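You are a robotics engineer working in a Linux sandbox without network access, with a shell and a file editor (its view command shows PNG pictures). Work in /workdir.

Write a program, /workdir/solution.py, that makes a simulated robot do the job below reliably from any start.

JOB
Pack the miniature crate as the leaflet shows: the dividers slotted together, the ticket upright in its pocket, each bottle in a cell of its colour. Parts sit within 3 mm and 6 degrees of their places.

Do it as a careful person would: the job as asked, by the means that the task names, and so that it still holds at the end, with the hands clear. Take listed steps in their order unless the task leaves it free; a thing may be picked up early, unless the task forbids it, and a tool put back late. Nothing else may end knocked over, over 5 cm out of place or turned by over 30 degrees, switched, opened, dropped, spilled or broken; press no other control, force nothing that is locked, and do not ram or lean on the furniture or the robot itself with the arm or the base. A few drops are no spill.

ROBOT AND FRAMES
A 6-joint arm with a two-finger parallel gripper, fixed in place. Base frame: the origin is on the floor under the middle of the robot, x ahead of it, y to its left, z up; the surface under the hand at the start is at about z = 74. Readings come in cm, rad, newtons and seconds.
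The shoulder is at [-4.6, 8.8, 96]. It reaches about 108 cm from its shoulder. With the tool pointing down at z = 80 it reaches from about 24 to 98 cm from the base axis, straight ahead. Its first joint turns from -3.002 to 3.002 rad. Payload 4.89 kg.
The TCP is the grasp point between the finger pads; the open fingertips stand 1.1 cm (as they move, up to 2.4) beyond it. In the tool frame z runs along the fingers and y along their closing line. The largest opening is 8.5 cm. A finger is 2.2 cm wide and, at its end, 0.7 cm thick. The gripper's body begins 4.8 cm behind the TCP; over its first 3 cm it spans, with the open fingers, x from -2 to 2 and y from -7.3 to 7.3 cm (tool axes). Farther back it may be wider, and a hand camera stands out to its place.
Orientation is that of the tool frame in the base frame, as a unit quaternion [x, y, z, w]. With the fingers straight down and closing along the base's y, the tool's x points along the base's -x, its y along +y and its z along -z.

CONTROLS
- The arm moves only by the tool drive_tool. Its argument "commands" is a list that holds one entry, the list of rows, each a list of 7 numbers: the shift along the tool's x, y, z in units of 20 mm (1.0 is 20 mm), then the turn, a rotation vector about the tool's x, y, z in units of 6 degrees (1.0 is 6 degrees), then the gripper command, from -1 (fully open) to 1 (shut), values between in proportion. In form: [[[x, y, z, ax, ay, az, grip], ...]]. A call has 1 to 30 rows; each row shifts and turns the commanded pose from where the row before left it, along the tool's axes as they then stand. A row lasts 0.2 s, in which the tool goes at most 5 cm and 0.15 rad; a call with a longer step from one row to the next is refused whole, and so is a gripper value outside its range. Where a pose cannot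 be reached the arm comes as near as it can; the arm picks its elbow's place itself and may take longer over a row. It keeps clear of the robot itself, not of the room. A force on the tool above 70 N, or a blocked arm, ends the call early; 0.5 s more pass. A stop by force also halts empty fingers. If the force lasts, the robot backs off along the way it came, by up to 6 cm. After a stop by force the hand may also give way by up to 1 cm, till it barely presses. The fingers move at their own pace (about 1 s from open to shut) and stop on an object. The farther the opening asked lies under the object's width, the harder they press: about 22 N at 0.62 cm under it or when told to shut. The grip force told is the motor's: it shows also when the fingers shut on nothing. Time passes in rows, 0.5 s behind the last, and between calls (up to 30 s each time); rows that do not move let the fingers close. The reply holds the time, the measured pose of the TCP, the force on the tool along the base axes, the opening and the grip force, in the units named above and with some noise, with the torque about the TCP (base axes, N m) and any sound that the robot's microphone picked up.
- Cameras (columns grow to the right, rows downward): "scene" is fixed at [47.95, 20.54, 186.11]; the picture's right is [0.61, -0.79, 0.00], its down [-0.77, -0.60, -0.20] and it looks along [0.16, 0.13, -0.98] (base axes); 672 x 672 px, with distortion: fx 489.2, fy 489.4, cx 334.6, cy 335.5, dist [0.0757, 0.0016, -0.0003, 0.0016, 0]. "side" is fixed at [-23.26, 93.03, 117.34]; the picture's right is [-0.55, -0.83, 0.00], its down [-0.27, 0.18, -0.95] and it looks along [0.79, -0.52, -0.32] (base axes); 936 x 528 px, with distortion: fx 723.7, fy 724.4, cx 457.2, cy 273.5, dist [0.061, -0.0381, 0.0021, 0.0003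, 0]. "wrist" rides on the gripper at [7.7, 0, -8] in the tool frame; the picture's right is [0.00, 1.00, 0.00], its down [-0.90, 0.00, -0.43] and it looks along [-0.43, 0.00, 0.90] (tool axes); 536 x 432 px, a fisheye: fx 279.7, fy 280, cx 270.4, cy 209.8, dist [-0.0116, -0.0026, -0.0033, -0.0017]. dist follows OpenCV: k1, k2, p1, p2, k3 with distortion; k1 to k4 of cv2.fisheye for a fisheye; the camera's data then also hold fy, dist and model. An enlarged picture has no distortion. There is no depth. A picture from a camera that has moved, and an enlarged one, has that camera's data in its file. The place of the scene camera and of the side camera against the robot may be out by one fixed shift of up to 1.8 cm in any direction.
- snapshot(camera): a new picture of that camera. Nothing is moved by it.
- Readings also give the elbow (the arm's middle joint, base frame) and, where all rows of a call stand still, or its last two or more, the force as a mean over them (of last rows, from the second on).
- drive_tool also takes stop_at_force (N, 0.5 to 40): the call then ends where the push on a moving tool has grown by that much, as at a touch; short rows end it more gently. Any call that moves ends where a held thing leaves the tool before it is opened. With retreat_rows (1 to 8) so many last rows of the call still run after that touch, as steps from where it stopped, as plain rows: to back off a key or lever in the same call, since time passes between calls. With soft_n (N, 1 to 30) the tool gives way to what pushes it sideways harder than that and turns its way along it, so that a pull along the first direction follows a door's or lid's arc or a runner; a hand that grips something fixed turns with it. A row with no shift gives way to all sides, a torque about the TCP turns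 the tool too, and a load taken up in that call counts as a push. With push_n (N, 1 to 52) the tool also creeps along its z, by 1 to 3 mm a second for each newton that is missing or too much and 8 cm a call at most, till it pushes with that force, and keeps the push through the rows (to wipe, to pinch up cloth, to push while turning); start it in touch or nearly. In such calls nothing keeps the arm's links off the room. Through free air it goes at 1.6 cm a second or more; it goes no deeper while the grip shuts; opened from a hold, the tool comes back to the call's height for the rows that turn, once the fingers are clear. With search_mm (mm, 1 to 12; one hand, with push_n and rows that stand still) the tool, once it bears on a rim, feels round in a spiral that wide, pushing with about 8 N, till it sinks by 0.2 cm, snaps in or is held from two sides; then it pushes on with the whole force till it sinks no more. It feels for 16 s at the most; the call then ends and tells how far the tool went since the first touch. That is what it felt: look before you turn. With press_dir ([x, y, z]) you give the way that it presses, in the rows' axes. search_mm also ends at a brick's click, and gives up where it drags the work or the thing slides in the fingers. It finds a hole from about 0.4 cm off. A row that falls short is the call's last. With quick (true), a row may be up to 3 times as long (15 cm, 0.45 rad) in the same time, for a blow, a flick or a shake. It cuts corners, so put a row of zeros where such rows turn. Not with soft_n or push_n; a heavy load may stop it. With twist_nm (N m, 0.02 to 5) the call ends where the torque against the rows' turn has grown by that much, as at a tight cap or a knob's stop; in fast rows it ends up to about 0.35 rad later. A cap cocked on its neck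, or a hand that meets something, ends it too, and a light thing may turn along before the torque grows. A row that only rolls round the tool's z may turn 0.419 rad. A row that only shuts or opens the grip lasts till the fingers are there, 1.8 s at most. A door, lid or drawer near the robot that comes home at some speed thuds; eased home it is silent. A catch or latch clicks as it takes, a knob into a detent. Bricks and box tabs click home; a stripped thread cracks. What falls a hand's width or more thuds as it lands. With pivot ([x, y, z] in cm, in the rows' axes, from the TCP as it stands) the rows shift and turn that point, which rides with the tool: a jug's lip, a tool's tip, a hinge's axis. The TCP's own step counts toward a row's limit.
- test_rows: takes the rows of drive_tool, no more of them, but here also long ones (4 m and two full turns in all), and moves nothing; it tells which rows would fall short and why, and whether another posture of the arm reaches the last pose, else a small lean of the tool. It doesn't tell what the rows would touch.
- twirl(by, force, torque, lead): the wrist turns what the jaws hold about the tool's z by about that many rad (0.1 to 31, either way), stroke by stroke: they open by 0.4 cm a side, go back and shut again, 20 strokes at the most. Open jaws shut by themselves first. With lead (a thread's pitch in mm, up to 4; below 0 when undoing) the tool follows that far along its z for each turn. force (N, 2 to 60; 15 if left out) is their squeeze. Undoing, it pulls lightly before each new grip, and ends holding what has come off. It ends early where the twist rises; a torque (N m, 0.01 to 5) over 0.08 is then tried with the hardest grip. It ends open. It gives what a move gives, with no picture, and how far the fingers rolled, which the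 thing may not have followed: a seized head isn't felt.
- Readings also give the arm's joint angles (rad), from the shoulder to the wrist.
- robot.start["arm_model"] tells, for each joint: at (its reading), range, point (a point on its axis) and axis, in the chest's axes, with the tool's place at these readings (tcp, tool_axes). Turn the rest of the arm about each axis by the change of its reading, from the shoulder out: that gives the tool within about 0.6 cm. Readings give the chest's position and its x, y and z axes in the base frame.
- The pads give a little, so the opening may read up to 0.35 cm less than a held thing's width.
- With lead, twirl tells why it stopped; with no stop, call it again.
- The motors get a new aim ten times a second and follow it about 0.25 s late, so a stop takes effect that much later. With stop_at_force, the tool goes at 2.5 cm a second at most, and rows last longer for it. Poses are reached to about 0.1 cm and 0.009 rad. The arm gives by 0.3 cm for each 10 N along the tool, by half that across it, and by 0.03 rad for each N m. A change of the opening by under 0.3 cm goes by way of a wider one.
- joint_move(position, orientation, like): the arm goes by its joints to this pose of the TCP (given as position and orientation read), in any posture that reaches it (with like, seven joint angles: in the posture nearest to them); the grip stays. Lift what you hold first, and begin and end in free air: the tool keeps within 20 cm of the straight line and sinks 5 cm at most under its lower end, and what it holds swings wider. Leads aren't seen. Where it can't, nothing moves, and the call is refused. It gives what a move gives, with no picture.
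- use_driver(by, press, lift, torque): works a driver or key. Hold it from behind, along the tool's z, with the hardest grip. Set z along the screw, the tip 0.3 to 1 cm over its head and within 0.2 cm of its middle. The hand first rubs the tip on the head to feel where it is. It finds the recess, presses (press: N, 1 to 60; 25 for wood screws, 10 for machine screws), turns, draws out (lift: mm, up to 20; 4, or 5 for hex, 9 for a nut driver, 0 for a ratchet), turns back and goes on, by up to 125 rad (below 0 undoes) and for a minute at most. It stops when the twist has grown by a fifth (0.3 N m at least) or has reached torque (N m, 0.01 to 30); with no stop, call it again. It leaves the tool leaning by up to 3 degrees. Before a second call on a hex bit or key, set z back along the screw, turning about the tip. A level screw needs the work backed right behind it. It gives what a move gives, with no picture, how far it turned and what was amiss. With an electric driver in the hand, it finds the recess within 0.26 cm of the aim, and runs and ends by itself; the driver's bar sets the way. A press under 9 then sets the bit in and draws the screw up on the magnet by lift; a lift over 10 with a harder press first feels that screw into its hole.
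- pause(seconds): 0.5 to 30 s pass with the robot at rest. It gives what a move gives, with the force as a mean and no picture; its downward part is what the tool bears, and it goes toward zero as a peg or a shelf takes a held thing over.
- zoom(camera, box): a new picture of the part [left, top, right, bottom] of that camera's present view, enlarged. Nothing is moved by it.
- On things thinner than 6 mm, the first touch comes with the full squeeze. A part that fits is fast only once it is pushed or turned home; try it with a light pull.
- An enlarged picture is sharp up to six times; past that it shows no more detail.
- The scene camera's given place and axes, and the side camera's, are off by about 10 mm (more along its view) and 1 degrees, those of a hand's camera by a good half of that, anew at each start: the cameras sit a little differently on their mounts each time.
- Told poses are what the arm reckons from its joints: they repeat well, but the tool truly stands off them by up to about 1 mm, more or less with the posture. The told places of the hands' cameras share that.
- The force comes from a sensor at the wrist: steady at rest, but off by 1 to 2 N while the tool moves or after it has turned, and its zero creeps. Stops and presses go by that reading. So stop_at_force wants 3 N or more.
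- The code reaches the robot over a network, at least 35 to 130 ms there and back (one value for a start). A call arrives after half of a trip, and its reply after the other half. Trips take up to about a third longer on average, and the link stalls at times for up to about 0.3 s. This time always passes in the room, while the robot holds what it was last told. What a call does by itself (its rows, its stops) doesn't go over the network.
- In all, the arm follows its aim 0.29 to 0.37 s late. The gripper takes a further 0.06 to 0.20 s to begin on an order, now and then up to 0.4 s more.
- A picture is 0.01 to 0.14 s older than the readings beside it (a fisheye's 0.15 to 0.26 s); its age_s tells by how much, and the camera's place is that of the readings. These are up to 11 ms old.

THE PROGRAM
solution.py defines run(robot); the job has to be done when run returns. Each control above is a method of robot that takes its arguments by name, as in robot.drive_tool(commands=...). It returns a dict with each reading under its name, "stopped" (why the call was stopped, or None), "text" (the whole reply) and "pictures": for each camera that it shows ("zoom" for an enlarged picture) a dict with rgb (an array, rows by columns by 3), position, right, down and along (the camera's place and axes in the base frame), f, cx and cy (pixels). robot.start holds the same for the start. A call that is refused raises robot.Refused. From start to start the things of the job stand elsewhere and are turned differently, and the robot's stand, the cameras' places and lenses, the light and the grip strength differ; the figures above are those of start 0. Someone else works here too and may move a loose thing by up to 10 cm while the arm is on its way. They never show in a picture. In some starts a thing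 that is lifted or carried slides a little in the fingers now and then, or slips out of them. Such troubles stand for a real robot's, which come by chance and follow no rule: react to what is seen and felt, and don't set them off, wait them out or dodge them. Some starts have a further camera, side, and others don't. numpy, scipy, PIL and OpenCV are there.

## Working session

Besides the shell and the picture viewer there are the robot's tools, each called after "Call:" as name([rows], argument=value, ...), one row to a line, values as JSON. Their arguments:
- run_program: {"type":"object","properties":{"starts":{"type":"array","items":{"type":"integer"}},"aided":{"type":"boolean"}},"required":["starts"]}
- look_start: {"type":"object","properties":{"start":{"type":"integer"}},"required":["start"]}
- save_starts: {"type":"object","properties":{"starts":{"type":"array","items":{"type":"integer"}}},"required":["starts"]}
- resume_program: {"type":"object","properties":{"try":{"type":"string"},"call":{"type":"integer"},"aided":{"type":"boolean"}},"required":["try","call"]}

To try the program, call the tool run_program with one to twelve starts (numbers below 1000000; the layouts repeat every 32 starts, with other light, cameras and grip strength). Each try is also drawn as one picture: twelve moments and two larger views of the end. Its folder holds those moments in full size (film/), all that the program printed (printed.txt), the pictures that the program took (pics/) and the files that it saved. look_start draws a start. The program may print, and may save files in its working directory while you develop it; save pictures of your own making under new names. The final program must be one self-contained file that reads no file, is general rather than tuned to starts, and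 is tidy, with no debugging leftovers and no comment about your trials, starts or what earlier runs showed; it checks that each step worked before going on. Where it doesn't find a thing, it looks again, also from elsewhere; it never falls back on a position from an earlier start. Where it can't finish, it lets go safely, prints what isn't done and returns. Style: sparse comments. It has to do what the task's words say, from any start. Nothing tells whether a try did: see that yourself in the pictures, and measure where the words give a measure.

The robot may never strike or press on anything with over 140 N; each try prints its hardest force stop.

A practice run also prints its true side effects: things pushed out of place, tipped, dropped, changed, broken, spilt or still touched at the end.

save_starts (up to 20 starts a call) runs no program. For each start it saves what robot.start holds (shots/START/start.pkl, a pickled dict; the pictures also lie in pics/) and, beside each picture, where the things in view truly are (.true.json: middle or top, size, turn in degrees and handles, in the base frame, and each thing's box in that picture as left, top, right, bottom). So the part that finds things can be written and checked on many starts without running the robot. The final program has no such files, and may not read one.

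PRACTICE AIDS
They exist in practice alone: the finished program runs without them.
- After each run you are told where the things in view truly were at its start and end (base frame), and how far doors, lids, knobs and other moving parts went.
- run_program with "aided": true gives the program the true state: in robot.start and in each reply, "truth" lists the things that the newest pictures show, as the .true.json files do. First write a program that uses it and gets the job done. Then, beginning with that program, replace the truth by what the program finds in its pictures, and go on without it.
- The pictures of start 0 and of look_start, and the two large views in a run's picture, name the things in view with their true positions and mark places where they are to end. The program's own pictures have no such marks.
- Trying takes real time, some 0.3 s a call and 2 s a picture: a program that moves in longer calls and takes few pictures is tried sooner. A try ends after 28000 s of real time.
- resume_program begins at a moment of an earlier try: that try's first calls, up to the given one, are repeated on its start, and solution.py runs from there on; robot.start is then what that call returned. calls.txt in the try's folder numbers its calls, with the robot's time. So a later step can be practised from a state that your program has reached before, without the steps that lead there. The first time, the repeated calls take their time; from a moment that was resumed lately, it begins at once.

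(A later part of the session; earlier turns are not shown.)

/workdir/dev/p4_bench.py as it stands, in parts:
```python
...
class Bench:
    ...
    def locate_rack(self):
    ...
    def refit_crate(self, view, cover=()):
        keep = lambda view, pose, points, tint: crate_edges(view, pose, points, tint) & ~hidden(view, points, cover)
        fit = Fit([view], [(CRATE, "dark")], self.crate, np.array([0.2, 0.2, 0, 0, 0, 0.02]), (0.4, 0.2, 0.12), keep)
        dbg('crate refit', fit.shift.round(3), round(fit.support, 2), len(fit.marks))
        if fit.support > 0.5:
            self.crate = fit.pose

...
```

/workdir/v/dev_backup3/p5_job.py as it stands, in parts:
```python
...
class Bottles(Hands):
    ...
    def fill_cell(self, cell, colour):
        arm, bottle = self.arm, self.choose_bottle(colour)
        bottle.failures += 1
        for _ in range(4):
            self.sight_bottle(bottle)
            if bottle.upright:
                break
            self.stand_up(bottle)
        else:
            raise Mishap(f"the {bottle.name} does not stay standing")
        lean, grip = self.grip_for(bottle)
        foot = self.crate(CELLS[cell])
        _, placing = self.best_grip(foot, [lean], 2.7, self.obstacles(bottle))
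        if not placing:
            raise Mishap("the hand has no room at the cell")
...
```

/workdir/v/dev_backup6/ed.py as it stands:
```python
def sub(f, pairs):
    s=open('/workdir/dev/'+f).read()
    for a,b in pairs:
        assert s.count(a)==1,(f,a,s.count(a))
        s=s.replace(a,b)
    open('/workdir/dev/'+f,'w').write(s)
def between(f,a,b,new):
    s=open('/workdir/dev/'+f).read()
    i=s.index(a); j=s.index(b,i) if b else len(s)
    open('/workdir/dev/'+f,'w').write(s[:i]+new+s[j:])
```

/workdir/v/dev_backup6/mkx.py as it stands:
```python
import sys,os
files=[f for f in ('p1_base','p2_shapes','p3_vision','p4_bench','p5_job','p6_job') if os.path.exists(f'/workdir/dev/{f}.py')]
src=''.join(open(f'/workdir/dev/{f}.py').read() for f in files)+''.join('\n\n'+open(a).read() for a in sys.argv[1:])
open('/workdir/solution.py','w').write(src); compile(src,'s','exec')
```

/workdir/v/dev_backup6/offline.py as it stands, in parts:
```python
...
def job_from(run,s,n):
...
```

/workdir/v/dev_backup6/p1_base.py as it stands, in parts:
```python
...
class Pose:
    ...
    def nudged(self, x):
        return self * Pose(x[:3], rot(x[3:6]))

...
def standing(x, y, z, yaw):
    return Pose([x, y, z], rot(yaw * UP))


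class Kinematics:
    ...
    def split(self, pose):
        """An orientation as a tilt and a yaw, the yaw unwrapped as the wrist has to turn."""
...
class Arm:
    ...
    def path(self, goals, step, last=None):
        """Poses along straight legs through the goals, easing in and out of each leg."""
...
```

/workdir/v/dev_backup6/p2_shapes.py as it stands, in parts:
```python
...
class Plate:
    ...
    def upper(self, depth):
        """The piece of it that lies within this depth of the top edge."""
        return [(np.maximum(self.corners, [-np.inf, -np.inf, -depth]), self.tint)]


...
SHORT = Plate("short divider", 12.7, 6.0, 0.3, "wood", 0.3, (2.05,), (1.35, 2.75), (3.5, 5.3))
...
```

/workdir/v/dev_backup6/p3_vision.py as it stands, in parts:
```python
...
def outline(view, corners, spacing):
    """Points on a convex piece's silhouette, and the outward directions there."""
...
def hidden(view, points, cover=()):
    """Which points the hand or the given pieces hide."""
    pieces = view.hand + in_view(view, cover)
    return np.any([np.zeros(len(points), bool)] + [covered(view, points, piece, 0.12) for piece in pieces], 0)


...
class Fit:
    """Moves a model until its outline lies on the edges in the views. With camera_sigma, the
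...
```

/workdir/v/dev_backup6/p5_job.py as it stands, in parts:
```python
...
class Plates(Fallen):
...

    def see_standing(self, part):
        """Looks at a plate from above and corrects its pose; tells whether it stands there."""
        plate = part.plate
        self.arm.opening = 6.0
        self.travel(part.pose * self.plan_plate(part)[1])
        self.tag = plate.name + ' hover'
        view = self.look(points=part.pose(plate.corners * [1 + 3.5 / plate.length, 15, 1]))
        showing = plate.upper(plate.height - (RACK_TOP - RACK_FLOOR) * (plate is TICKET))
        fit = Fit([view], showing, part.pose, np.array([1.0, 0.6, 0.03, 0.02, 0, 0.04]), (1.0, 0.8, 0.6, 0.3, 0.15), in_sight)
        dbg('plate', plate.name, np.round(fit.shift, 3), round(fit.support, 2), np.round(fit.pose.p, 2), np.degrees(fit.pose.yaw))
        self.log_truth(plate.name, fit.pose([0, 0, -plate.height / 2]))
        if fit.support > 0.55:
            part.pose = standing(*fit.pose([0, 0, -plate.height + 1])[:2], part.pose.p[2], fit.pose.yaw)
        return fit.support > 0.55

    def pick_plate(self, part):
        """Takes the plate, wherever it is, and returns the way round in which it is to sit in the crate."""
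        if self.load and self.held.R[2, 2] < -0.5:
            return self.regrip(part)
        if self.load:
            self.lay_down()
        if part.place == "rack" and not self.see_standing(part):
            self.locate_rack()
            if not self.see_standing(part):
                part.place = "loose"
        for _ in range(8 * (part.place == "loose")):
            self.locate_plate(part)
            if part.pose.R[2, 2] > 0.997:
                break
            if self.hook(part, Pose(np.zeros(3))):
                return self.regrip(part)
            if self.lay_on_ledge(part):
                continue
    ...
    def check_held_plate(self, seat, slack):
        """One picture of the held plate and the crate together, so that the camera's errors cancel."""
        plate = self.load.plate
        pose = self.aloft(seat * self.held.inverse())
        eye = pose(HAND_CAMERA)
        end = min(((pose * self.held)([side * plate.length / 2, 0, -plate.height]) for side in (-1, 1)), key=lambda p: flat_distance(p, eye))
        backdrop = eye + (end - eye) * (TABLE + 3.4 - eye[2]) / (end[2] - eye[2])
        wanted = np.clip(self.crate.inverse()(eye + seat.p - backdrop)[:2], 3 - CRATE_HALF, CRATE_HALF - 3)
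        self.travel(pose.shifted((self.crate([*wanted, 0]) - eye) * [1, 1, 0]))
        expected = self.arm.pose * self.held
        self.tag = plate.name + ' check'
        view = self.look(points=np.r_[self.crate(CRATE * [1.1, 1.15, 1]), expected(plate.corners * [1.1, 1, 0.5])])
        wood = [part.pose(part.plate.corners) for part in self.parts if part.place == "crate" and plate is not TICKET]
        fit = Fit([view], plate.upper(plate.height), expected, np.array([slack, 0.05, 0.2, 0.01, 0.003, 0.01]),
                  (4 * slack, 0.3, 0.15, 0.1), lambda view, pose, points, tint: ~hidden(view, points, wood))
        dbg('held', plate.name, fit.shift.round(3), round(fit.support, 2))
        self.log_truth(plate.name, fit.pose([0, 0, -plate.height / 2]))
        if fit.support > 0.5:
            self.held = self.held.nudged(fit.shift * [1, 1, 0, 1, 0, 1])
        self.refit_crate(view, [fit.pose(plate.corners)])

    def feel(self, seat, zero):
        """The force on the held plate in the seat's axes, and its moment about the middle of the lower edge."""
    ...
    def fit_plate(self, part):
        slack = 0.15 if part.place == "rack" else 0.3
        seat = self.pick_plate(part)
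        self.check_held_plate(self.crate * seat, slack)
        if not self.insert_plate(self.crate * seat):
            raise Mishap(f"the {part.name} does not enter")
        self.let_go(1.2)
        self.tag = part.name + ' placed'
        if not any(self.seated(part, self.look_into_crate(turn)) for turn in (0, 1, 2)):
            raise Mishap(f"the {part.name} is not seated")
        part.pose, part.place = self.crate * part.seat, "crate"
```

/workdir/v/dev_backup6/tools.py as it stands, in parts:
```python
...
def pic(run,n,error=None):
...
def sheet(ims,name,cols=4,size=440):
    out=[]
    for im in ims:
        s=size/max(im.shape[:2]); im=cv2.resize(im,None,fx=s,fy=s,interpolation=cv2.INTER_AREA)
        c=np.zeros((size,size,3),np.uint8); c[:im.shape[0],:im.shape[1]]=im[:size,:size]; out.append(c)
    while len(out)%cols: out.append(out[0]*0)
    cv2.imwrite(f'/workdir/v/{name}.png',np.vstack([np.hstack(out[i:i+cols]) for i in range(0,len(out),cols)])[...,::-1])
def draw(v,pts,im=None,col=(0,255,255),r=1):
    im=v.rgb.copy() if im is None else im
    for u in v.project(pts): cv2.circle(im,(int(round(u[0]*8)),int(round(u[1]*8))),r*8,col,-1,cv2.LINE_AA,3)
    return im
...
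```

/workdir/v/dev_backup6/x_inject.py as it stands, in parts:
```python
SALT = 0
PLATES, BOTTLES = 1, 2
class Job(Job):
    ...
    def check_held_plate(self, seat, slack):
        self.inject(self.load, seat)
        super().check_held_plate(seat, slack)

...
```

```bash
cd /workdir/dev; cat > /tmp/t11.py <<'EOF'
import glob,re,numpy as np
for key in ('plate','held'):
  G={}
  for r in (23,24,25,27):
    for d in sorted(glob.glob(f'/workdir/runs/{r:03d}_*')):
      for l in open(d+'/log.txt').read().replace('\n ',' ').split('\n'):
        m=re.match(key+r' (long divider|short divider|ticket) \[([^\]]*)\] ([\d.]+)',l)
        if m: G.setdefault(m[1],[]).append([abs(float(x)) for x in m[2].split()]+[float(m[3])])
  for k,a in G.items():
    a=np.array(a); print(key,k,len(a),'shift p90',np.percentile(a[:,:6],90,axis=0).round(2),'max',a[:,:6].max(0).round(2),'support',np.percentile(a[:,6],[0,5,10,50]).round(2))
EOF
python /tmp/t11.py; grep -E "^held|pic.*check" -A1 /workdir/runs/028_start76/log.txt | grep -E "held|truth|pic" | cut -c1-150
```

```text
plate long divider 56 shift p90 [0.26 0.14 0.02 0.01 0.   0.01] max [0.35 0.25 0.02 0.02 0.   0.01] support [0.66 0.73 0.76 0.85]
plate short divider 84 shift p90 [0.27 0.21 0.02 0.01 0.   0.01] max [0.34 0.34 0.02 0.03 0.   0.01] support [0.73 0.75 0.81 0.94]
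plate ticket 28 shift p90 [0.28 0.32 0.   0.02 0.   0.01] max [0.35 0.39 0.01 0.03 0.   0.02] support [0.93 0.95 0.97 1.  ]
held long divider 56 shift p90 [0.07 0.07 0.11 0.01 0.   0.  ] max [0.1  0.09 0.17 0.01 0.   0.01] support [0.65 0.96 0.98 1.  ]
held short divider 84 shift p90 [0.17 0.07 0.08 0.01 0.   0.  ] max [0.28 0.09 0.17 0.01 0.   0.01] support [0.79 0.94 0.99 1.  ]
held ticket 28 shift p90 [0.08 0.09 0.08 0.01 0.   0.02] max [0.29 0.11 0.09 0.01 0.   0.03] support [0.69 0.83 0.89 1.  ]
  pic 33 wrist long divider check call 70
held long divider [-0.007  0.002  0.034 -0.     0.    -0.   ] 1.0
    truth long divider [55.5, 54.3, 89.8] off [-0.08  0.06  0.  ] yaw -45.0 tilt 0
  pic 43 wrist long divider check call 112
held long divider [-0.06   0.038  0.056 -0.     0.    -0.001] 1.0
    truth long divider [52.4, 51.5, 89.9] off [-0.09  0.09 -0.07] yaw -45.0 tilt 0
  pic 50 wrist short divider check call 155
held short divider [-0.065 -0.04   0.013  0.001  0.     0.002] 1.0
    truth short divider [51.5, 62.8, 89.5] off [-0.04  0.01 -0.38] yaw 45.0 tilt 0
  pic 53 wrist short divider check call 188
held short divider [ 0.808  0.061  0.091 -0.005 -0.002  0.002] 0.89
    truth short divider [52.7, 58.2, 89.9] off [-1.31 -1.26  0.01] yaw -135.0 tilt 0
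  pic 54 scene short divider check call 241
  pic 55 wrist short divider check call 249
held short divider [ 0.863  0.061  0.06  -0.005 -0.001  0.003] 0.84
    truth short divider [52.9, 58.3, 89.7] off [-1.01 -0.97 -0.12] yaw -135.0 tilt 0
  pic 56 scene short divider check call 307
  pic 57 wrist short divider check call 315
held short divider [ 0.761  0.066  0.022 -0.002 -0.001  0.003] 0.95
    truth short divider [53.4, 58.7, 89.4] off [-0.57 -0.51 -0.53] yaw -136.0 tilt 5
  pic 58 scene short divider check call 368
  pic 59 wrist short divider check call 376
held short divider [ 0.739  0.082  0.072 -0.     0.     0.004] 1.0
    truth short divider [53.9, 59.2, 89.9] off [-0.08 -0.03 -0.04] yaw -136.0 tilt 0
  pic 69 wrist short divider check call 424
held short divider [-0.089 -0.063  0.066  0.002  0.     0.002] 1.0
    truth short divider [48.6, 65.7, 89.8] off [-0.03  0.03 -0.13] yaw 45.0 tilt 0
  pic 72 wrist ticket check call 457
held ticket [ 0.015  0.017 -0.044  0.002  0.    -0.002] 1.0
    truth batch ticket [45.5, 55.9, 90.0] off [-0.09  0.11  0.03] yaw -45.0 tilt 0
```

```bash
cd /workdir/dev; cat > /tmp/t12.py <<'EOF'
import sys; sys.path.insert(0,'/workdir/dev')
from offline import *
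run=(28,76); ims=[]
for n in (53,55,57,59):
    job=job_from(28,76,n); v=pic(run,n); m=v.meta; held=Pose(*m['held']); plate=SHORT
    wood=[p.pose(p.plate.corners) for p in job.parts if p.place=='crate']
    im=draw(v,outline(v,(v.tool*held)(plate.corners),0.3)[0],None,(255,0,0))
    for k in range(5):
        fit=Fit([v],plate.upper(plate.height),v.tool*held,np.array([0.15,0.05,0.2,0.01,0.003,0.01]),(0.6,0.3,0.15,0.1),lambda view,pose,points,tint:~hidden(view,points,wood))
        held=held.nudged(fit.shift*[1,1,0,1,0,1]); print(n,fit.shift.round(2),round(fit.support,2))
    ims.append(draw(v,outline(v,(v.tool*held)(plate.corners),0.3)[0],im,(0,255,0)))
sheet(ims,'a',4,400)
EOF
python /tmp/t12.py
```

```text
53 [ 0.81  0.06  0.09 -0.   -0.    0.  ] 0.89
53 [ 0.    0.01  0.04 -0.01 -0.   -0.  ] 0.62
53 [ 0.    0.01  0.01 -0.   -0.   -0.  ] 0.62
53 [ 0.    0.    0.01 -0.   -0.   -0.  ] 0.62
53 [ 0.   -0.    0.01 -0.   -0.    0.  ] 0.62
55 [ 0.8   0.06  0.08 -0.01 -0.    0.  ] 0.89
55 [ 0.    0.02  0.06 -0.01 -0.   -0.  ] 0.67
55 [ 0.02  0.01  0.01 -0.   -0.   -0.  ] 0.64
55 [ 0.    0.    0.01 -0.   -0.   -0.  ] 0.62
55 [ 0.    0.    0.01 -0.   -0.   -0.  ] 0.62
57 [ 0.67  0.07  0.03 -0.   -0.    0.  ] 0.95
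57 [ 0.14  0.02  0.02 -0.01 -0.   -0.  ] 0.75
57 [-0.    0.01  0.01 -0.   -0.   -0.  ] 0.7
57 [-0.01  0.    0.01 -0.   -0.   -0.  ] 0.7
57 [ 0.  0. -0. -0. -0.  0.] 0.71
59 [ 0.73  0.08  0.07 -0.   -0.    0.  ] 1.0
59 [ 0.01  0.02  0.06 -0.    0.   -0.  ] 1.0
59 [-0.    0.01  0.05  0.    0.   -0.  ] 1.0
59 [-0.    0.    0.05  0.    0.   -0.  ] 1.0
59 [-0.    0.    0.05  0.    0.   -0.  ] 1.0
```

View /workdir/v/a.png

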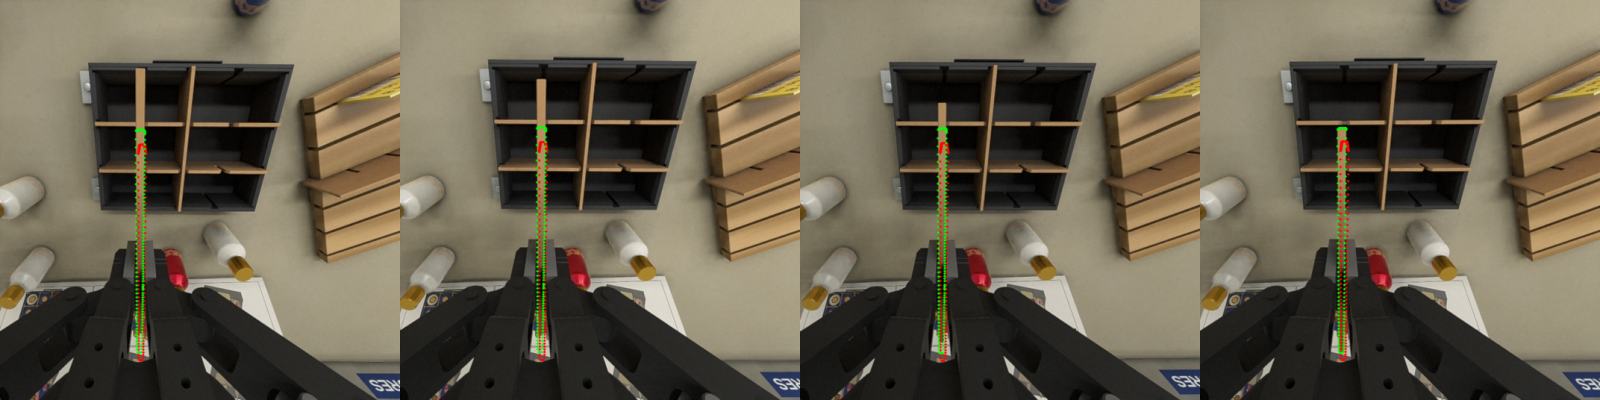

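```bash
cd /workdir/dev; cat > /tmp/e3.py <<'EOF'
import sys; sys.path.insert(0,'/workdir/dev')
from ed import *
sub('p5_job.py',[('''    def see_standing(self, part):
        """Looks at a plate from above and corrects its pose; tells whether it stands there."""
''','''    def see_standing(self, part, leeway):
        """Looks at a plate from above and corrects its pose; tells whether it stands there, give or take the leeway."""
'''),
('''        if fit.support > 0.55:
            part.pose = standing(*fit.pose([0, 0, -plate.height + 1])[:2], part.pose.p[2], fit.pose.yaw)
        return fit.support > 0.55
''','''        stands = fit.support > 0.55 and cdist(fit.pose(plate.corners), part.pose(plate.corners)).diagonal().max() < leeway
        if stands:
            part.pose = standing(*fit.pose([0, 0, -plate.height + 1])[:2], part.pose.p[2], fit.pose.yaw)
        return stands
'''),
('''        if part.place == "rack" and not self.see_standing(part):
            self.locate_rack()
            if not self.see_standing(part):
''','''        if part.place == "rack" and not self.see_standing(part, 0.7):
            self.locate_rack()
            if not self.see_standing(part, 1.2):
'''),
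('''        """One picture of the held plate and the crate together, so that the camera's errors cancel."""
''','''        """One picture of the held plate and the crate together, so that the camera's errors cancel.
        Tells whether the plate was about where it was thought to be."""
'''),
('''        self.refit_crate(view, [fit.pose(plate.corners)])
''','''        self.refit_crate(view, [fit.pose(plate.corners)])
        return abs(fit.shift[0]) < 0.45
'''),
('''        self.check_held_plate(self.crate * seat, slack)
''','''        for _ in range(4):
            if self.check_held_plate(self.crate * seat, slack):
                break
''')])
EOF
python /tmp/e3.py; sed -i 's/        super().check_held_plate(seat, slack)/        return super().check_held_plate(seat, slack)/; s/^SALT = 0/SALT = 1/; s/^PLATES, BOTTLES = 1, 2/PLATES, BOTTLES = 2, 1/' x_inject.py; python mkx.py x_inject.py; cat x_drop.py; grep -E "^(NOTE|MISHAP|hook plan)" /workdir/runs/026_start13/log.txt
```

```text
CASES = {0: (0, -1, 0.5), 1: (0, 1, 1.5), 2: (2, -1, 1.0), 4: (3, 1, 1.0), 7: (1, 1, 0.5, (0, 6), 0.5), 9: (5, -1, 2.0),
         3: (5, 1, 1.0), 5: (1, 1, 1.0), 6: (4, -1, 0.6), 8: (2, 1, 0.6), 10: (1, -1, 0.6), 11: (2, 1, 1.0, (-12, 0), 0.6),
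         12: (4, 1, 3.0), 13: (0, 1, 0.5), 14: (3, -1, 0.5), 15: (5, 1, 0.5, (-11, 2), 1.0)}

def run(robot):
    case = CASES[layout_of(robot)]
    robot = Counted(robot)
    job = Job(robot)
    try:
        job.locate_crate(); plan = job.read_plan(); job.locate_rack(); job.survey()
        for part in job.parts[:case[0]]:
            job.insist(job.fit_plate, part)
        part = job.parts[case[0]]
        drop(job, part, *case[1:])
        print('dropped', part.name, 'call', robot.calls)
        job.insist(job.fit_plate, part)
        print('RECOVERED')
    except Exception:
        import traceback
        dbg(traceback.format_exc())
        print(traceback.format_exc()[-300:])
NOTE found long divider [-0.4 12.3  2. ] slope -26.0 roll 0.07
```

Call:
run_program(starts=[78,79,96,97,98,99,100,101], aided=true)

```text
start 78: the program ran to its end; ended at 767 s after 435 calls; force stops 0; side effects: none; picture: runs/029_start78/film.png
truly, at the start (base frame, cm): long divider middle [32.1, 83.6, 77.6], turned -42.0 degrees; long divider middle [34.8, 86.6, 77.6], turned -42.0 degrees; short divider middle [24.1, 74.7, 77.6], turned -42.0 degrees; short divider middle [26.8, 77.7, 77.6], turned -42.0 degrees; short divider middle [29.5, 80.6, 77.6], turned -42.0 degrees; batch ticket middle [21.5, 71.8, 77.9], turned -42.0 degrees; round red miniature middle [73.4, 56.1, 78.9], turned 127.0 degrees; round blue miniature middle [61.6, 34.5, 78.9], turned -175.0 degrees; round white miniature middle [58.5, 54.8, 78.9], turned 119.0 degrees; round red miniature middle [41.9, 55.7, 78.9], turned 72.0 degrees; round blue miniature middle [30.4, 54.8, 78.9], turned -159.0 degrees; round white miniature middle [64.7, 51.2, 78.9], turned 74.0 degrees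; round red miniature middle [78.8, 47.3, 78.9], turned -103.0 degrees; round blue miniature middle [75.9, 38.7, 78.9], turned 25.0 degrees; round white miniature middle [81.8, 58.9, 78.9], turned -87.0 degrees; round red miniature middle [64.8, 64.3, 78.9], turned -23.0 degrees
truly, at the end (base frame, cm): long divider middle [46.2, 64.7, 77.4], turned -45.0 degrees; long divider middle [49.1, 67.6, 77.4], turned -45.0 degrees; short divider middle [44.7, 69.1, 77.4], turned -135.0 degrees; short divider middle [50.5, 63.2, 77.4], turned -135.0 degrees; short divider middle [47.6, 66.1, 77.4], turned -135.0 degrees; batch ticket middle [42.8, 61.2, 78.7], turned -45.0 degrees; round red miniature middle [49.1, 64.7, 79.3], turned 142.0 degrees; round blue miniature middle [52.0, 61.8, 79.3], turned -145.0 degrees; round white miniature middle [52.0, 67.5, 79.3], turned 134.0 degrees; round red miniature middle [46.2, 73.4, 79.3], turned 72.0 degrees; round blue miniature middle [43.3, 70.5, 79.3], turned 156.0 degrees; round white miniature middle [46.2, 67.6, 79.3], turned 104.0 degrees; round red miniature middle [43.3, 64.8, 79.3], turned -103.0 degrees; round blue miniature middle [46.2, 61.8, 79.3], turned 55.0 degrees; round white miniature middle [49.1, 59.0, 79.3], turned -57.0 degrees; round red miniature middle [55.0, 64.8, 79.3], turned -64.0 degrees
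INJECT short divider 0 0 call 96
Trying again: injected.
INJECT short divider 0 0 call 176
Trying again: injected.
INJECT red bottle 1.0 0.35 call 289
Trying again: injected.
The crate is packed.

start 79: the program ran to its end; ended at 814 s after 437 calls; force stops 0; side effects: none; picture: runs/029_start79/film.png
truly, at the start (base frame, cm): long divider middle [26.1, 80.7, 77.6], turned -52.0 degrees; long divider middle [29.3, 83.2, 77.6], turned -52.0 degrees; short divider middle [16.7, 73.3, 77.6], turned -52.0 degrees; short divider middle [19.9, 75.7, 77.6], turned -52.0 degrees; short divider middle [23.0, 78.2, 77.6], turned -52.0 degrees; batch ticket middle [13.7, 70.8, 77.9], turned -52.0 degrees; round red miniature middle [47.7, 68.9, 78.9], turned -163.0 degrees; round blue miniature middle [56.2, 64.4, 78.9], turned 105.0 degrees; round white miniature middle [64.1, 38.1, 78.9], turned 142.0 degrees; round red miniature middle [29.0, 46.4, 78.9], turned 62.0 degrees; round blue miniature middle [64.2, 48.3, 78.9], turned -72.0 degrees; round white miniature middle [75.9, 54.7, 78.9], turned -176.0 degrees; round red miniature middle [89.0, 41.1, 78.9], turned -152.0 degrees; round blue miniature middle [56.4, 40.4, 78.9], turned 131.0 degrees; round white miniature middle [53.8, 46.9, 78.9], turned 170.0 degrees; round red miniature middle [60.7, 24.2, 78.9], turned -99.0 degrees
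truly, at the end (base frame, cm): long divider middle [39.1, 57.5, 77.4], turned -45.0 degrees; long divider middle [42.1, 60.5, 77.4], turned -45.0 degrees; short divider middle [37.7, 61.9, 77.4], turned -135.0 degrees; short divider middle [43.5, 56.2, 77.4], turned -135.0 degrees; short divider middle [40.7, 59.0, 77.4], turned -135.0 degrees; batch ticket middle [35.8, 54.2, 78.7], turned -44.0 degrees; round red miniature middle [39.2, 66.2, 79.3], turned -163.0 degrees; round blue miniature middle [36.4, 63.4, 79.3], turned 60.0 degrees; round white miniature middle [33.4, 60.4, 79.3], turned 142.0 degrees; round red miniature middle [47.8, 57.6, 79.3], turned 62.0 degrees; round blue miniature middle [39.2, 54.6, 79.3], turned -102.0 degrees; round white miniature middle [42.2, 51.7, 79.3], turned -161.0 degrees; round red miniature middle [36.3, 57.6, 79.3], turned -137.0 degrees; round blue miniature middle [45.1, 54.6, 79.3], turned 145.0 degrees; round white miniature middle [45.0, 60.4, 79.3], turned -175.0 degrees; round red miniature middle [42.0, 57.5, 79.3], turned -54.0 degrees
INJECT short divider 0 0 call 95
Trying again: injected.
INJECT short divider 0.13 0 call 144
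Trying again: injected.
INJECT blue bottle 1.0 0.35 call 385
Trying again: injected.
The crate is packed.

start 96: the program ran to its end; ended at 901 s after 472 calls; force stops 0; side effects: none; picture: runs/029_start96/film.png
truly, at the start (base frame, cm): long divider middle [41.2, 72.3, 77.6], turned -21.0 degrees; long divider middle [42.6, 76.1, 77.6], turned -21.0 degrees; short divider middle [37.0, 61.1, 77.6], turned -21.0 degrees; short divider middle [38.4, 64.8, 77.6], turned -21.0 degrees; short divider middle [39.8, 68.6, 77.6], turned -21.0 degrees; batch ticket middle [35.7, 57.4, 77.9], turned -21.0 degrees; round red miniature middle [89.4, 32.8, 78.9], turned 159.0 degrees; round blue miniature middle [73.4, 51.8, 78.9], turned -11.0 degrees; round white miniature middle [78.9, 29.4, 78.9], turned -180.0 degrees; round red miniature middle [78.5, 43.3, 78.9], turned 129.0 degrees; round blue miniature middle [55.0, 28.8, 78.9], turned 65.0 degrees; round white miniature middle [84.3, 45.5, 78.9], turned 46.0 degrees; round red miniature middle [60.2, 15.7, 78.9], turned -170.0 degrees; round blue miniature middle [80.5, 17.8, 78.9], turned -119.0 degrees; round white miniature middle [68.2, 31.3, 78.9], turned 4.0 degrees; round red miniature middle [100.3, 43.3, 78.9], turned 10.0 degrees
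truly, at the end (base frame, cm): long divider middle [53.3, 50.5, 77.4], turned -45.0 degrees; long divider middle [56.2, 53.4, 77.4], turned -45.0 degrees; short divider middle [51.9, 54.9, 77.4], turned 45.0 degrees; short divider middle [57.6, 49.0, 77.4], turned 45.0 degrees; short divider middle [54.8, 51.9, 77.4], turned 45.0 degrees; batch ticket middle [49.9, 47.0, 78.7], turned -44.0 degrees; round red miniature middle [56.1, 50.5, 79.3], turned -171.0 degrees; round blue miniature middle [50.4, 56.2, 79.3], turned -41.0 degrees; round white miniature middle [47.4, 53.4, 79.3], turned -180.0 degrees; round red miniature middle [53.3, 59.2, 79.3], turned 144.0 degrees; round blue miniature middle [59.1, 47.7, 79.3], turned 80.0 degrees; round white miniature middle [53.1, 53.4, 79.3], turned 31.0 degrees; round red miniature middle [62.0, 50.4, 79.3], turned -140.0 degrees; round blue miniature middle [53.3, 47.7, 79.3], turned -89.0 degrees; round white miniature middle [59.0, 53.3, 79.3], turned 19.0 degrees; round red miniature middle [50.4, 50.5, 79.3], turned 55.0 degrees
INJECT long divider 0.21 0 call 59
Trying again: injected.
INJECT ticket 0.27 0 call 202
Trying again: injected.
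INJECT white bottle 0.56 0.35 call 316
Trying again: injected.
Trying again: the fallen white bottle cannot be gripped.
Trying again: the fallen white bottle cannot be gripped.
Trying again: the fallen white bottle cannot be gripped.
Trying again: the fallen white bottle cannot be gripped.
Trying again: the fallen white bottle cannot be gripped.
Trying again: the fallen white bottle cannot be gripped.
Trying again: the fallen white bottle cannot be gripped.
Trying again: the fallen white bottle cannot be gripped.
Trying again: the fallen white bottle cannot be gripped.
Trying again: the fallen white bottle cannot be gripped.
Trying again: the fallen white bottle cannot be gripped.
Stopped: too many attempts went wrong.
Not in place: the bottle in row 3, place 4.

start 97: the program ran to its end; ended at 799 s after 437 calls; force stops 0; side effects: none; picture: runs/029_start97/film.png
truly, at the start (base frame, cm): long divider middle [35.0, 82.0, 77.6], turned -29.0 degrees; long divider middle [36.9, 85.5, 77.6], turned -29.0 degrees; short divider middle [29.2, 71.5, 77.6], turned -29.0 degrees; short divider middle [31.2, 75.0, 77.6], turned -29.0 degrees; short divider middle [33.1, 78.5, 77.6], turned -29.0 degrees; batch ticket middle [27.3, 68.1, 77.9], turned -29.0 degrees; round red miniature middle [61.2, 24.6, 78.9], turned 166.0 degrees; round blue miniature middle [50.9, 39.4, 78.9], turned -111.0 degrees; round white miniature middle [66.1, 31.7, 78.9], turned 102.0 degrees; round red miniature middle [56.0, 66.4, 78.9], turned -135.0 degrees; round blue miniature middle [44.0, 32.7, 78.9], turned 155.0 degrees; round white miniature middle [78.5, 54.6, 78.9], turned 159.0 degrees; round red miniature middle [59.0, 60.2, 78.9], turned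 -30.0 degrees; round blue miniature middle [84.2, 29.5, 78.9], turned 155.0 degrees; round white miniature middle [73.9, 17.9, 78.9], turned 148.0 degrees; round red miniature middle [76.5, 45.5, 78.9], turned -158.0 degrees
truly, at the end (base frame, cm): long divider middle [42.9, 54.1, 77.4], turned -45.0 degrees; long divider middle [45.8, 57.0, 77.4], turned -45.0 degrees; short divider middle [41.4, 58.4, 77.4], turned 45.0 degrees; short divider middle [47.2, 52.6, 77.4], turned 45.0 degrees; short divider middle [44.3, 55.5, 77.4], turned 45.0 degrees; batch ticket middle [39.4, 50.5, 78.7], turned -45.0 degrees; round red miniature middle [45.7, 54.1, 79.3], turned -135.0 degrees; round blue miniature middle [45.7, 59.8, 79.3], turned -96.0 degrees; round white miniature middle [48.6, 56.9, 79.3], turned 132.0 degrees; round red miniature middle [51.4, 54.1, 79.3], turned -135.0 degrees; round blue miniature middle [48.7, 51.2, 79.3], turned 170.0 degrees; round white miniature middle [43.0, 57.0, 79.3], turned 159.0 degrees; round red miniature middle [42.8, 62.8, 79.3], turned -15.0 degrees; round blue miniature middle [42.8, 51.2, 79.3], turned -130.0 degrees; round white miniature middle [45.7, 48.2, 79.3], turned 148.0 degrees; round red miniature middle [39.9, 54.0, 79.3], turned 18.0 degrees
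INJECT short divider 0 0 call 93
Trying again: injected.
INJECT short divider 0 0 call 143
Trying again: injected.
INJECT red bottle 0.93 0.35 call 331
Trying again: injected.
The crate is packed.

start 98: the program ran to its end; ended at 798 s after 447 calls; force stops 0; side effects: none; picture: runs/029_start98/film.png
truly, at the start (base frame, cm): long divider middle [33.8, 87.7, 77.6], turned -62.0 degrees; long divider middle [37.3, 89.6, 77.6], turned -62.0 degrees; short divider middle [23.2, 82.1, 77.6], turned -62.0 degrees; short divider middle [26.7, 84.0, 77.6], turned -62.0 degrees; short divider middle [30.2, 85.9, 77.6], turned -62.0 degrees; batch ticket middle [19.7, 80.3, 77.9], turned -62.0 degrees; round red miniature middle [51.3, 28.7, 78.9], turned 7.0 degrees; round blue miniature middle [63.4, 66.9, 78.9], turned 99.0 degrees; round white miniature middle [48.9, 75.2, 78.9], turned 33.0 degrees; round red miniature middle [52.5, 43.4, 78.9], turned 115.0 degrees; round blue miniature middle [39.9, 48.8, 78.9], turned -105.0 degrees; round white miniature middle [77.4, 48.2, 78.9], turned 4.0 degrees; round red miniature middle [64.1, 28.8, 78.9], turned -10.0 degrees; round blue miniature middle [54.4, 58.7, 78.9], turned -86.0 degrees; round white miniature middle [70.5, 52.6, 78.9], turned 62.0 degrees; round red miniature middle [64.8, 57.4, 78.9], turned 124.0 degrees
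truly, at the end (base frame, cm): long divider middle [39.2, 64.7, 77.4], turned -46.0 degrees; long divider middle [42.1, 67.6, 77.4], turned -45.0 degrees; short divider middle [37.8, 69.1, 77.4], turned -136.0 degrees; short divider middle [43.5, 63.3, 77.4], turned -135.0 degrees; short divider middle [40.6, 66.2, 77.4], turned -136.0 degrees; batch ticket middle [35.7, 61.3, 78.7], turned -46.0 degrees; round red miniature middle [42.1, 64.7, 79.3], turned 37.0 degrees; round blue miniature middle [36.3, 70.6, 79.3], turned 160.0 degrees; round white miniature middle [45.0, 67.7, 79.3], turned 33.0 degrees; round red miniature middle [47.9, 64.7, 79.3], turned 130.0 degrees; round blue miniature middle [42.2, 70.5, 79.3], turned -90.0 degrees; round white miniature middle [42.1, 59.0, 79.3], turned -11.0 degrees; round red miniature middle [36.1, 64.7, 79.3], turned 95.0 degrees; round blue miniature middle [44.9, 61.8, 79.3], turned -147.0 degrees; round white miniature middle [39.2, 67.6, 79.3], turned 122.0 degrees; round red miniature middle [39.2, 73.5, 79.3], turned 139.0 degrees
INJECT long divider 0 0 call 46
Trying again: injected.
INJECT short divider 0 0 call 183
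Trying again: injected.
INJECT blue bottle 0.24 0.35 call 272
Trying again: injected.
Trying again: the white bottle is not where it was.
The crate is packed.

start 99: the program ran to its end; ended at 908 s after 534 calls; force stops 0; side effects: none; picture: runs/029_start99/film.png
truly, at the start (base frame, cm): long divider middle [31.3, 73.6, 77.6], turned -16.0 degrees; long divider middle [32.4, 77.4, 77.6], turned -16.0 degrees; short divider middle [28.1, 62.0, 77.6], turned -16.0 degrees; short divider middle [29.2, 65.9, 77.6], turned -16.0 degrees; short divider middle [30.3, 69.7, 77.6], turned -16.0 degrees; batch ticket middle [27.1, 58.3, 77.9], turned -16.0 degrees; round red miniature middle [75.2, 52.8, 78.9], turned -24.0 degrees; round blue miniature middle [69.7, 61.6, 78.9], turned -65.0 degrees; round white miniature middle [89.6, 34.8, 78.9], turned 139.0 degrees; round red miniature middle [39.2, 45.2, 78.9], turned -92.0 degrees; round blue miniature middle [94.0, 40.3, 78.9], turned 21.0 degrees; round white miniature middle [65.3, 37.8, 78.9], turned 61.0 degrees; round red miniature middle [54.5, 33.9, 78.9], turned -73.0 degrees; round blue miniature middle [85.0, 31.5, 78.9], turned -123.0 degrees; round white miniature middle [82.8, 50.2, 78.9], turned -103.0 degrees; round red miniature middle [72.7, 40.2, 78.9], turned -2.0 degrees
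truly, at the end (base frame, cm): long divider middle [53.3, 50.7, 77.4], turned -45.0 degrees; long divider middle [56.3, 53.6, 77.4], turned -45.0 degrees; short divider middle [51.9, 55.0, 77.4], turned 45.0 degrees; short divider middle [57.7, 49.2, 77.4], turned 45.0 degrees; short divider middle [54.8, 52.0, 77.4], turned 45.0 degrees; batch ticket middle [49.9, 47.3, 78.7], turned 134.0 degrees; round red miniature middle [50.5, 50.6, 79.3], turned -24.0 degrees; round blue miniature middle [50.5, 56.4, 79.3], turned -5.0 degrees; round white miniature middle [47.6, 53.5, 79.3], turned 169.0 degrees; round red miniature middle [53.4, 59.3, 79.3], turned -92.0 degrees; round blue miniature middle [53.3, 47.7, 79.3], turned 21.0 degrees; round white miniature middle [59.3, 53.5, 79.3], turned 76.0 degrees; round red miniature middle [62.1, 50.6, 79.3], turned -59.0 degrees; round blue miniature middle [59.2, 47.7, 79.3], turned -108.0 degrees; round white miniature middle [53.4, 53.5, 79.3], turned -103.0 degrees; round red miniature middle [56.2, 50.5, 79.3], turned 13.0 degrees
INJECT short divider 0.95 0 call 93
Trying again: injected.
INJECT ticket 0 0 call 209
Trying again: injected.
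INJECT white bottle 0.93 0.35 call 443
Trying again: injected.
Trying again: the arm fell short.
Trying again: the arm fell short.
Trying again: the arm fell short.
Trying again: the arm fell short.
Trying again: the arm fell short.
Trying again: the arm fell short.
Trying again: the arm fell short.
Trying again: the arm fell short.
Trying again: the arm fell short.
Stopped: too many attempts went wrong.
Trying again: the arm fell short.
Trying again: the arm fell short.
Trying again: the arm fell short.
Trying again: the arm fell short.
Trying again: the arm fell short.
Trying again: the arm fell short.
Trying again: the arm fell short.
Trying again: the arm fell short.
Trying again: the arm fell short.
Trying again: the arm fell short.
Stopped: too many attempts went wrong.
Not in place: the bottle in row 3, place 4.

start 100: the program ran to its end; ended at 1568 s after 731 calls; force stops 0; side effects: none; picture: runs/029_start100/film.png
truly, at the start (base frame, cm): long divider middle [24.4, 92.8, 77.6], turned -44.0 degrees; long divider middle [27.2, 95.7, 77.6], turned -44.0 degrees; short divider middle [16.1, 84.2, 77.6], turned -44.0 degrees; short divider middle [18.9, 87.1, 77.6], turned -44.0 degrees; short divider middle [21.6, 90.0, 77.6], turned -44.0 degrees; batch ticket middle [13.4, 81.3, 77.9], turned -44.0 degrees; round red miniature middle [32.9, 56.7, 78.9], turned 124.0 degrees; round blue miniature middle [52.5, 30.4, 78.9], turned -62.0 degrees; round white miniature middle [59.4, 65.2, 78.9], turned 94.0 degrees; round red miniature middle [28.5, 79.8, 78.9], turned -42.0 degrees; round blue miniature middle [37.3, 51.3, 78.9], turned -81.0 degrees; round white miniature middle [68.7, 63.9, 78.9], turned 35.0 degrees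; round red miniature middle [69.5, 33.7, 78.9], turned -17.0 degrees; round blue miniature middle [59.2, 39.9, 78.9], turned -75.0 degrees; round white miniature middle [76.5, 51.2, 78.9], turned -91.0 degrees; round red miniature middle [50.7, 52.7, 78.9], turned -175.0 degrees
truly, at the end (base frame, cm): long divider middle [39.1, 64.6, 77.4], turned 135.0 degrees; long divider middle [42.0, 67.6, 77.4], turned -45.0 degrees; short divider middle [37.7, 69.0, 77.4], turned -134.0 degrees; short divider middle [43.5, 63.3, 77.4], turned -135.0 degrees; short divider middle [40.7, 66.1, 77.4], turned -135.0 degrees; batch ticket middle [35.8, 61.1, 78.7], turned -44.0 degrees; round red miniature middle [36.3, 64.7, 79.3], turned 137.0 degrees; round blue miniature middle [39.2, 61.7, 79.3], turned -77.0 degrees; round white miniature middle [42.0, 58.8, 79.3], turned 76.0 degrees; round red miniature middle [47.9, 64.7, 79.3], turned -60.0 degrees; round blue miniature middle [42.0, 70.4, 79.3], turned -65.0 degrees; round white miniature middle [45.0, 67.7, 79.3], turned 50.0 degrees; round red miniature middle [42.0, 64.7, 79.3], turned -17.0 degrees; round blue miniature middle [45.0, 61.7, 79.3], turned -45.0 degrees; round white miniature middle [39.1, 67.4, 79.3], turned -45.0 degrees; round red miniature middle [39.0, 73.3, 79.3], turned -161.0 degrees
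INJECT long divider 0 0 call 68
Trying again: injected.
INJECT short divider 0.61 0 call 129
Trying again: injected.
Trying again: the short divider stays out of reach.
Trying again: the short divider stays out of reach.
Trying again: it slipped out of the fingers.
Trying again: it slipped out of the fingers.
Trying again: it slipped out of the fingers.
Trying again: it slipped out of the fingers.
The crate is packed.

start 101: the program ran to its end; ended at 1188 s after 602 calls; force stops 0; side effects: none; picture: runs/029_start101/film.png
truly, at the start (base frame, cm): long divider middle [29.4, 72.3, 77.6], turned -46.0 degrees; long divider middle [32.3, 75.1, 77.6], turned -46.0 degrees; short divider middle [20.7, 64.0, 77.6], turned -46.0 degrees; short divider middle [23.6, 66.8, 77.6], turned -46.0 degrees; short divider middle [26.5, 69.6, 77.6], turned -46.0 degrees; batch ticket middle [17.9, 61.3, 77.9], turned -46.0 degrees; round red miniature middle [61.2, 40.6, 78.9], turned -146.0 degrees; round blue miniature middle [87.7, 51.9, 78.9], turned -109.0 degrees; round white miniature middle [46.8, 39.2, 78.9], turned 14.0 degrees; round red miniature middle [69.2, 59.8, 78.9], turned 127.0 degrees; round blue miniature middle [38.3, 32.2, 78.9], turned -25.0 degrees; round white miniature middle [68.5, 44.3, 78.9], turned 5.0 degrees; round red miniature middle [61.8, 67.4, 78.9], turned 178.0 degrees; round blue miniature middle [78.6, 36.9, 78.9], turned -23.0 degrees; round white miniature middle [44.8, 73.1, 78.9], turned -16.0 degrees; round red miniature middle [60.4, 17.5, 78.9], turned -13.0 degrees
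truly, at the end (base frame, cm): long divider middle [49.8, 54.0, 77.4], turned -45.0 degrees; long divider middle [52.8, 57.0, 77.4], turned -45.0 degrees; short divider middle [48.4, 58.4, 77.4], turned -135.0 degrees; short divider middle [54.2, 52.6, 77.4], turned 45.0 degrees; short divider middle [51.3, 55.5, 77.4], turned -135.0 degrees; batch ticket middle [46.4, 50.6, 78.7], turned -46.0 degrees; round red miniature middle [58.6, 54.1, 79.3], turned -132.0 degrees; round blue miniature middle [49.8, 51.2, 79.3], turned -64.0 degrees; round white miniature middle [55.7, 57.1, 79.3], turned 29.0 degrees; round red miniature middle [52.9, 54.1, 79.3], turned 128.0 degrees; round blue miniature middle [52.8, 59.9, 79.3], turned -10.0 degrees; round white miniature middle [52.8, 48.4, 79.3], turned -27.0 degrees; round red miniature middle [49.9, 62.8, 79.3], turned 178.0 degrees; round blue miniature middle [55.8, 51.2, 79.3], turned -8.0 degrees; round white miniature middle [49.9, 57.2, 79.3], turned -46.0 degrees; round red miniature middle [47.0, 54.2, 79.3], turned 32.0 degrees
INJECT short divider 0.41 0 call 135
Trying again: injected.
Trying again: the short divider stays out of reach.
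INJECT short divider 0 0 call 299
Trying again: injected.
INJECT white bottle 0.93 0.0 call 505
Trying again: injected.
Trying again: the fingers missed the white bottle.
Trying again: the fingers missed the white bottle.
The crate is packed.
```

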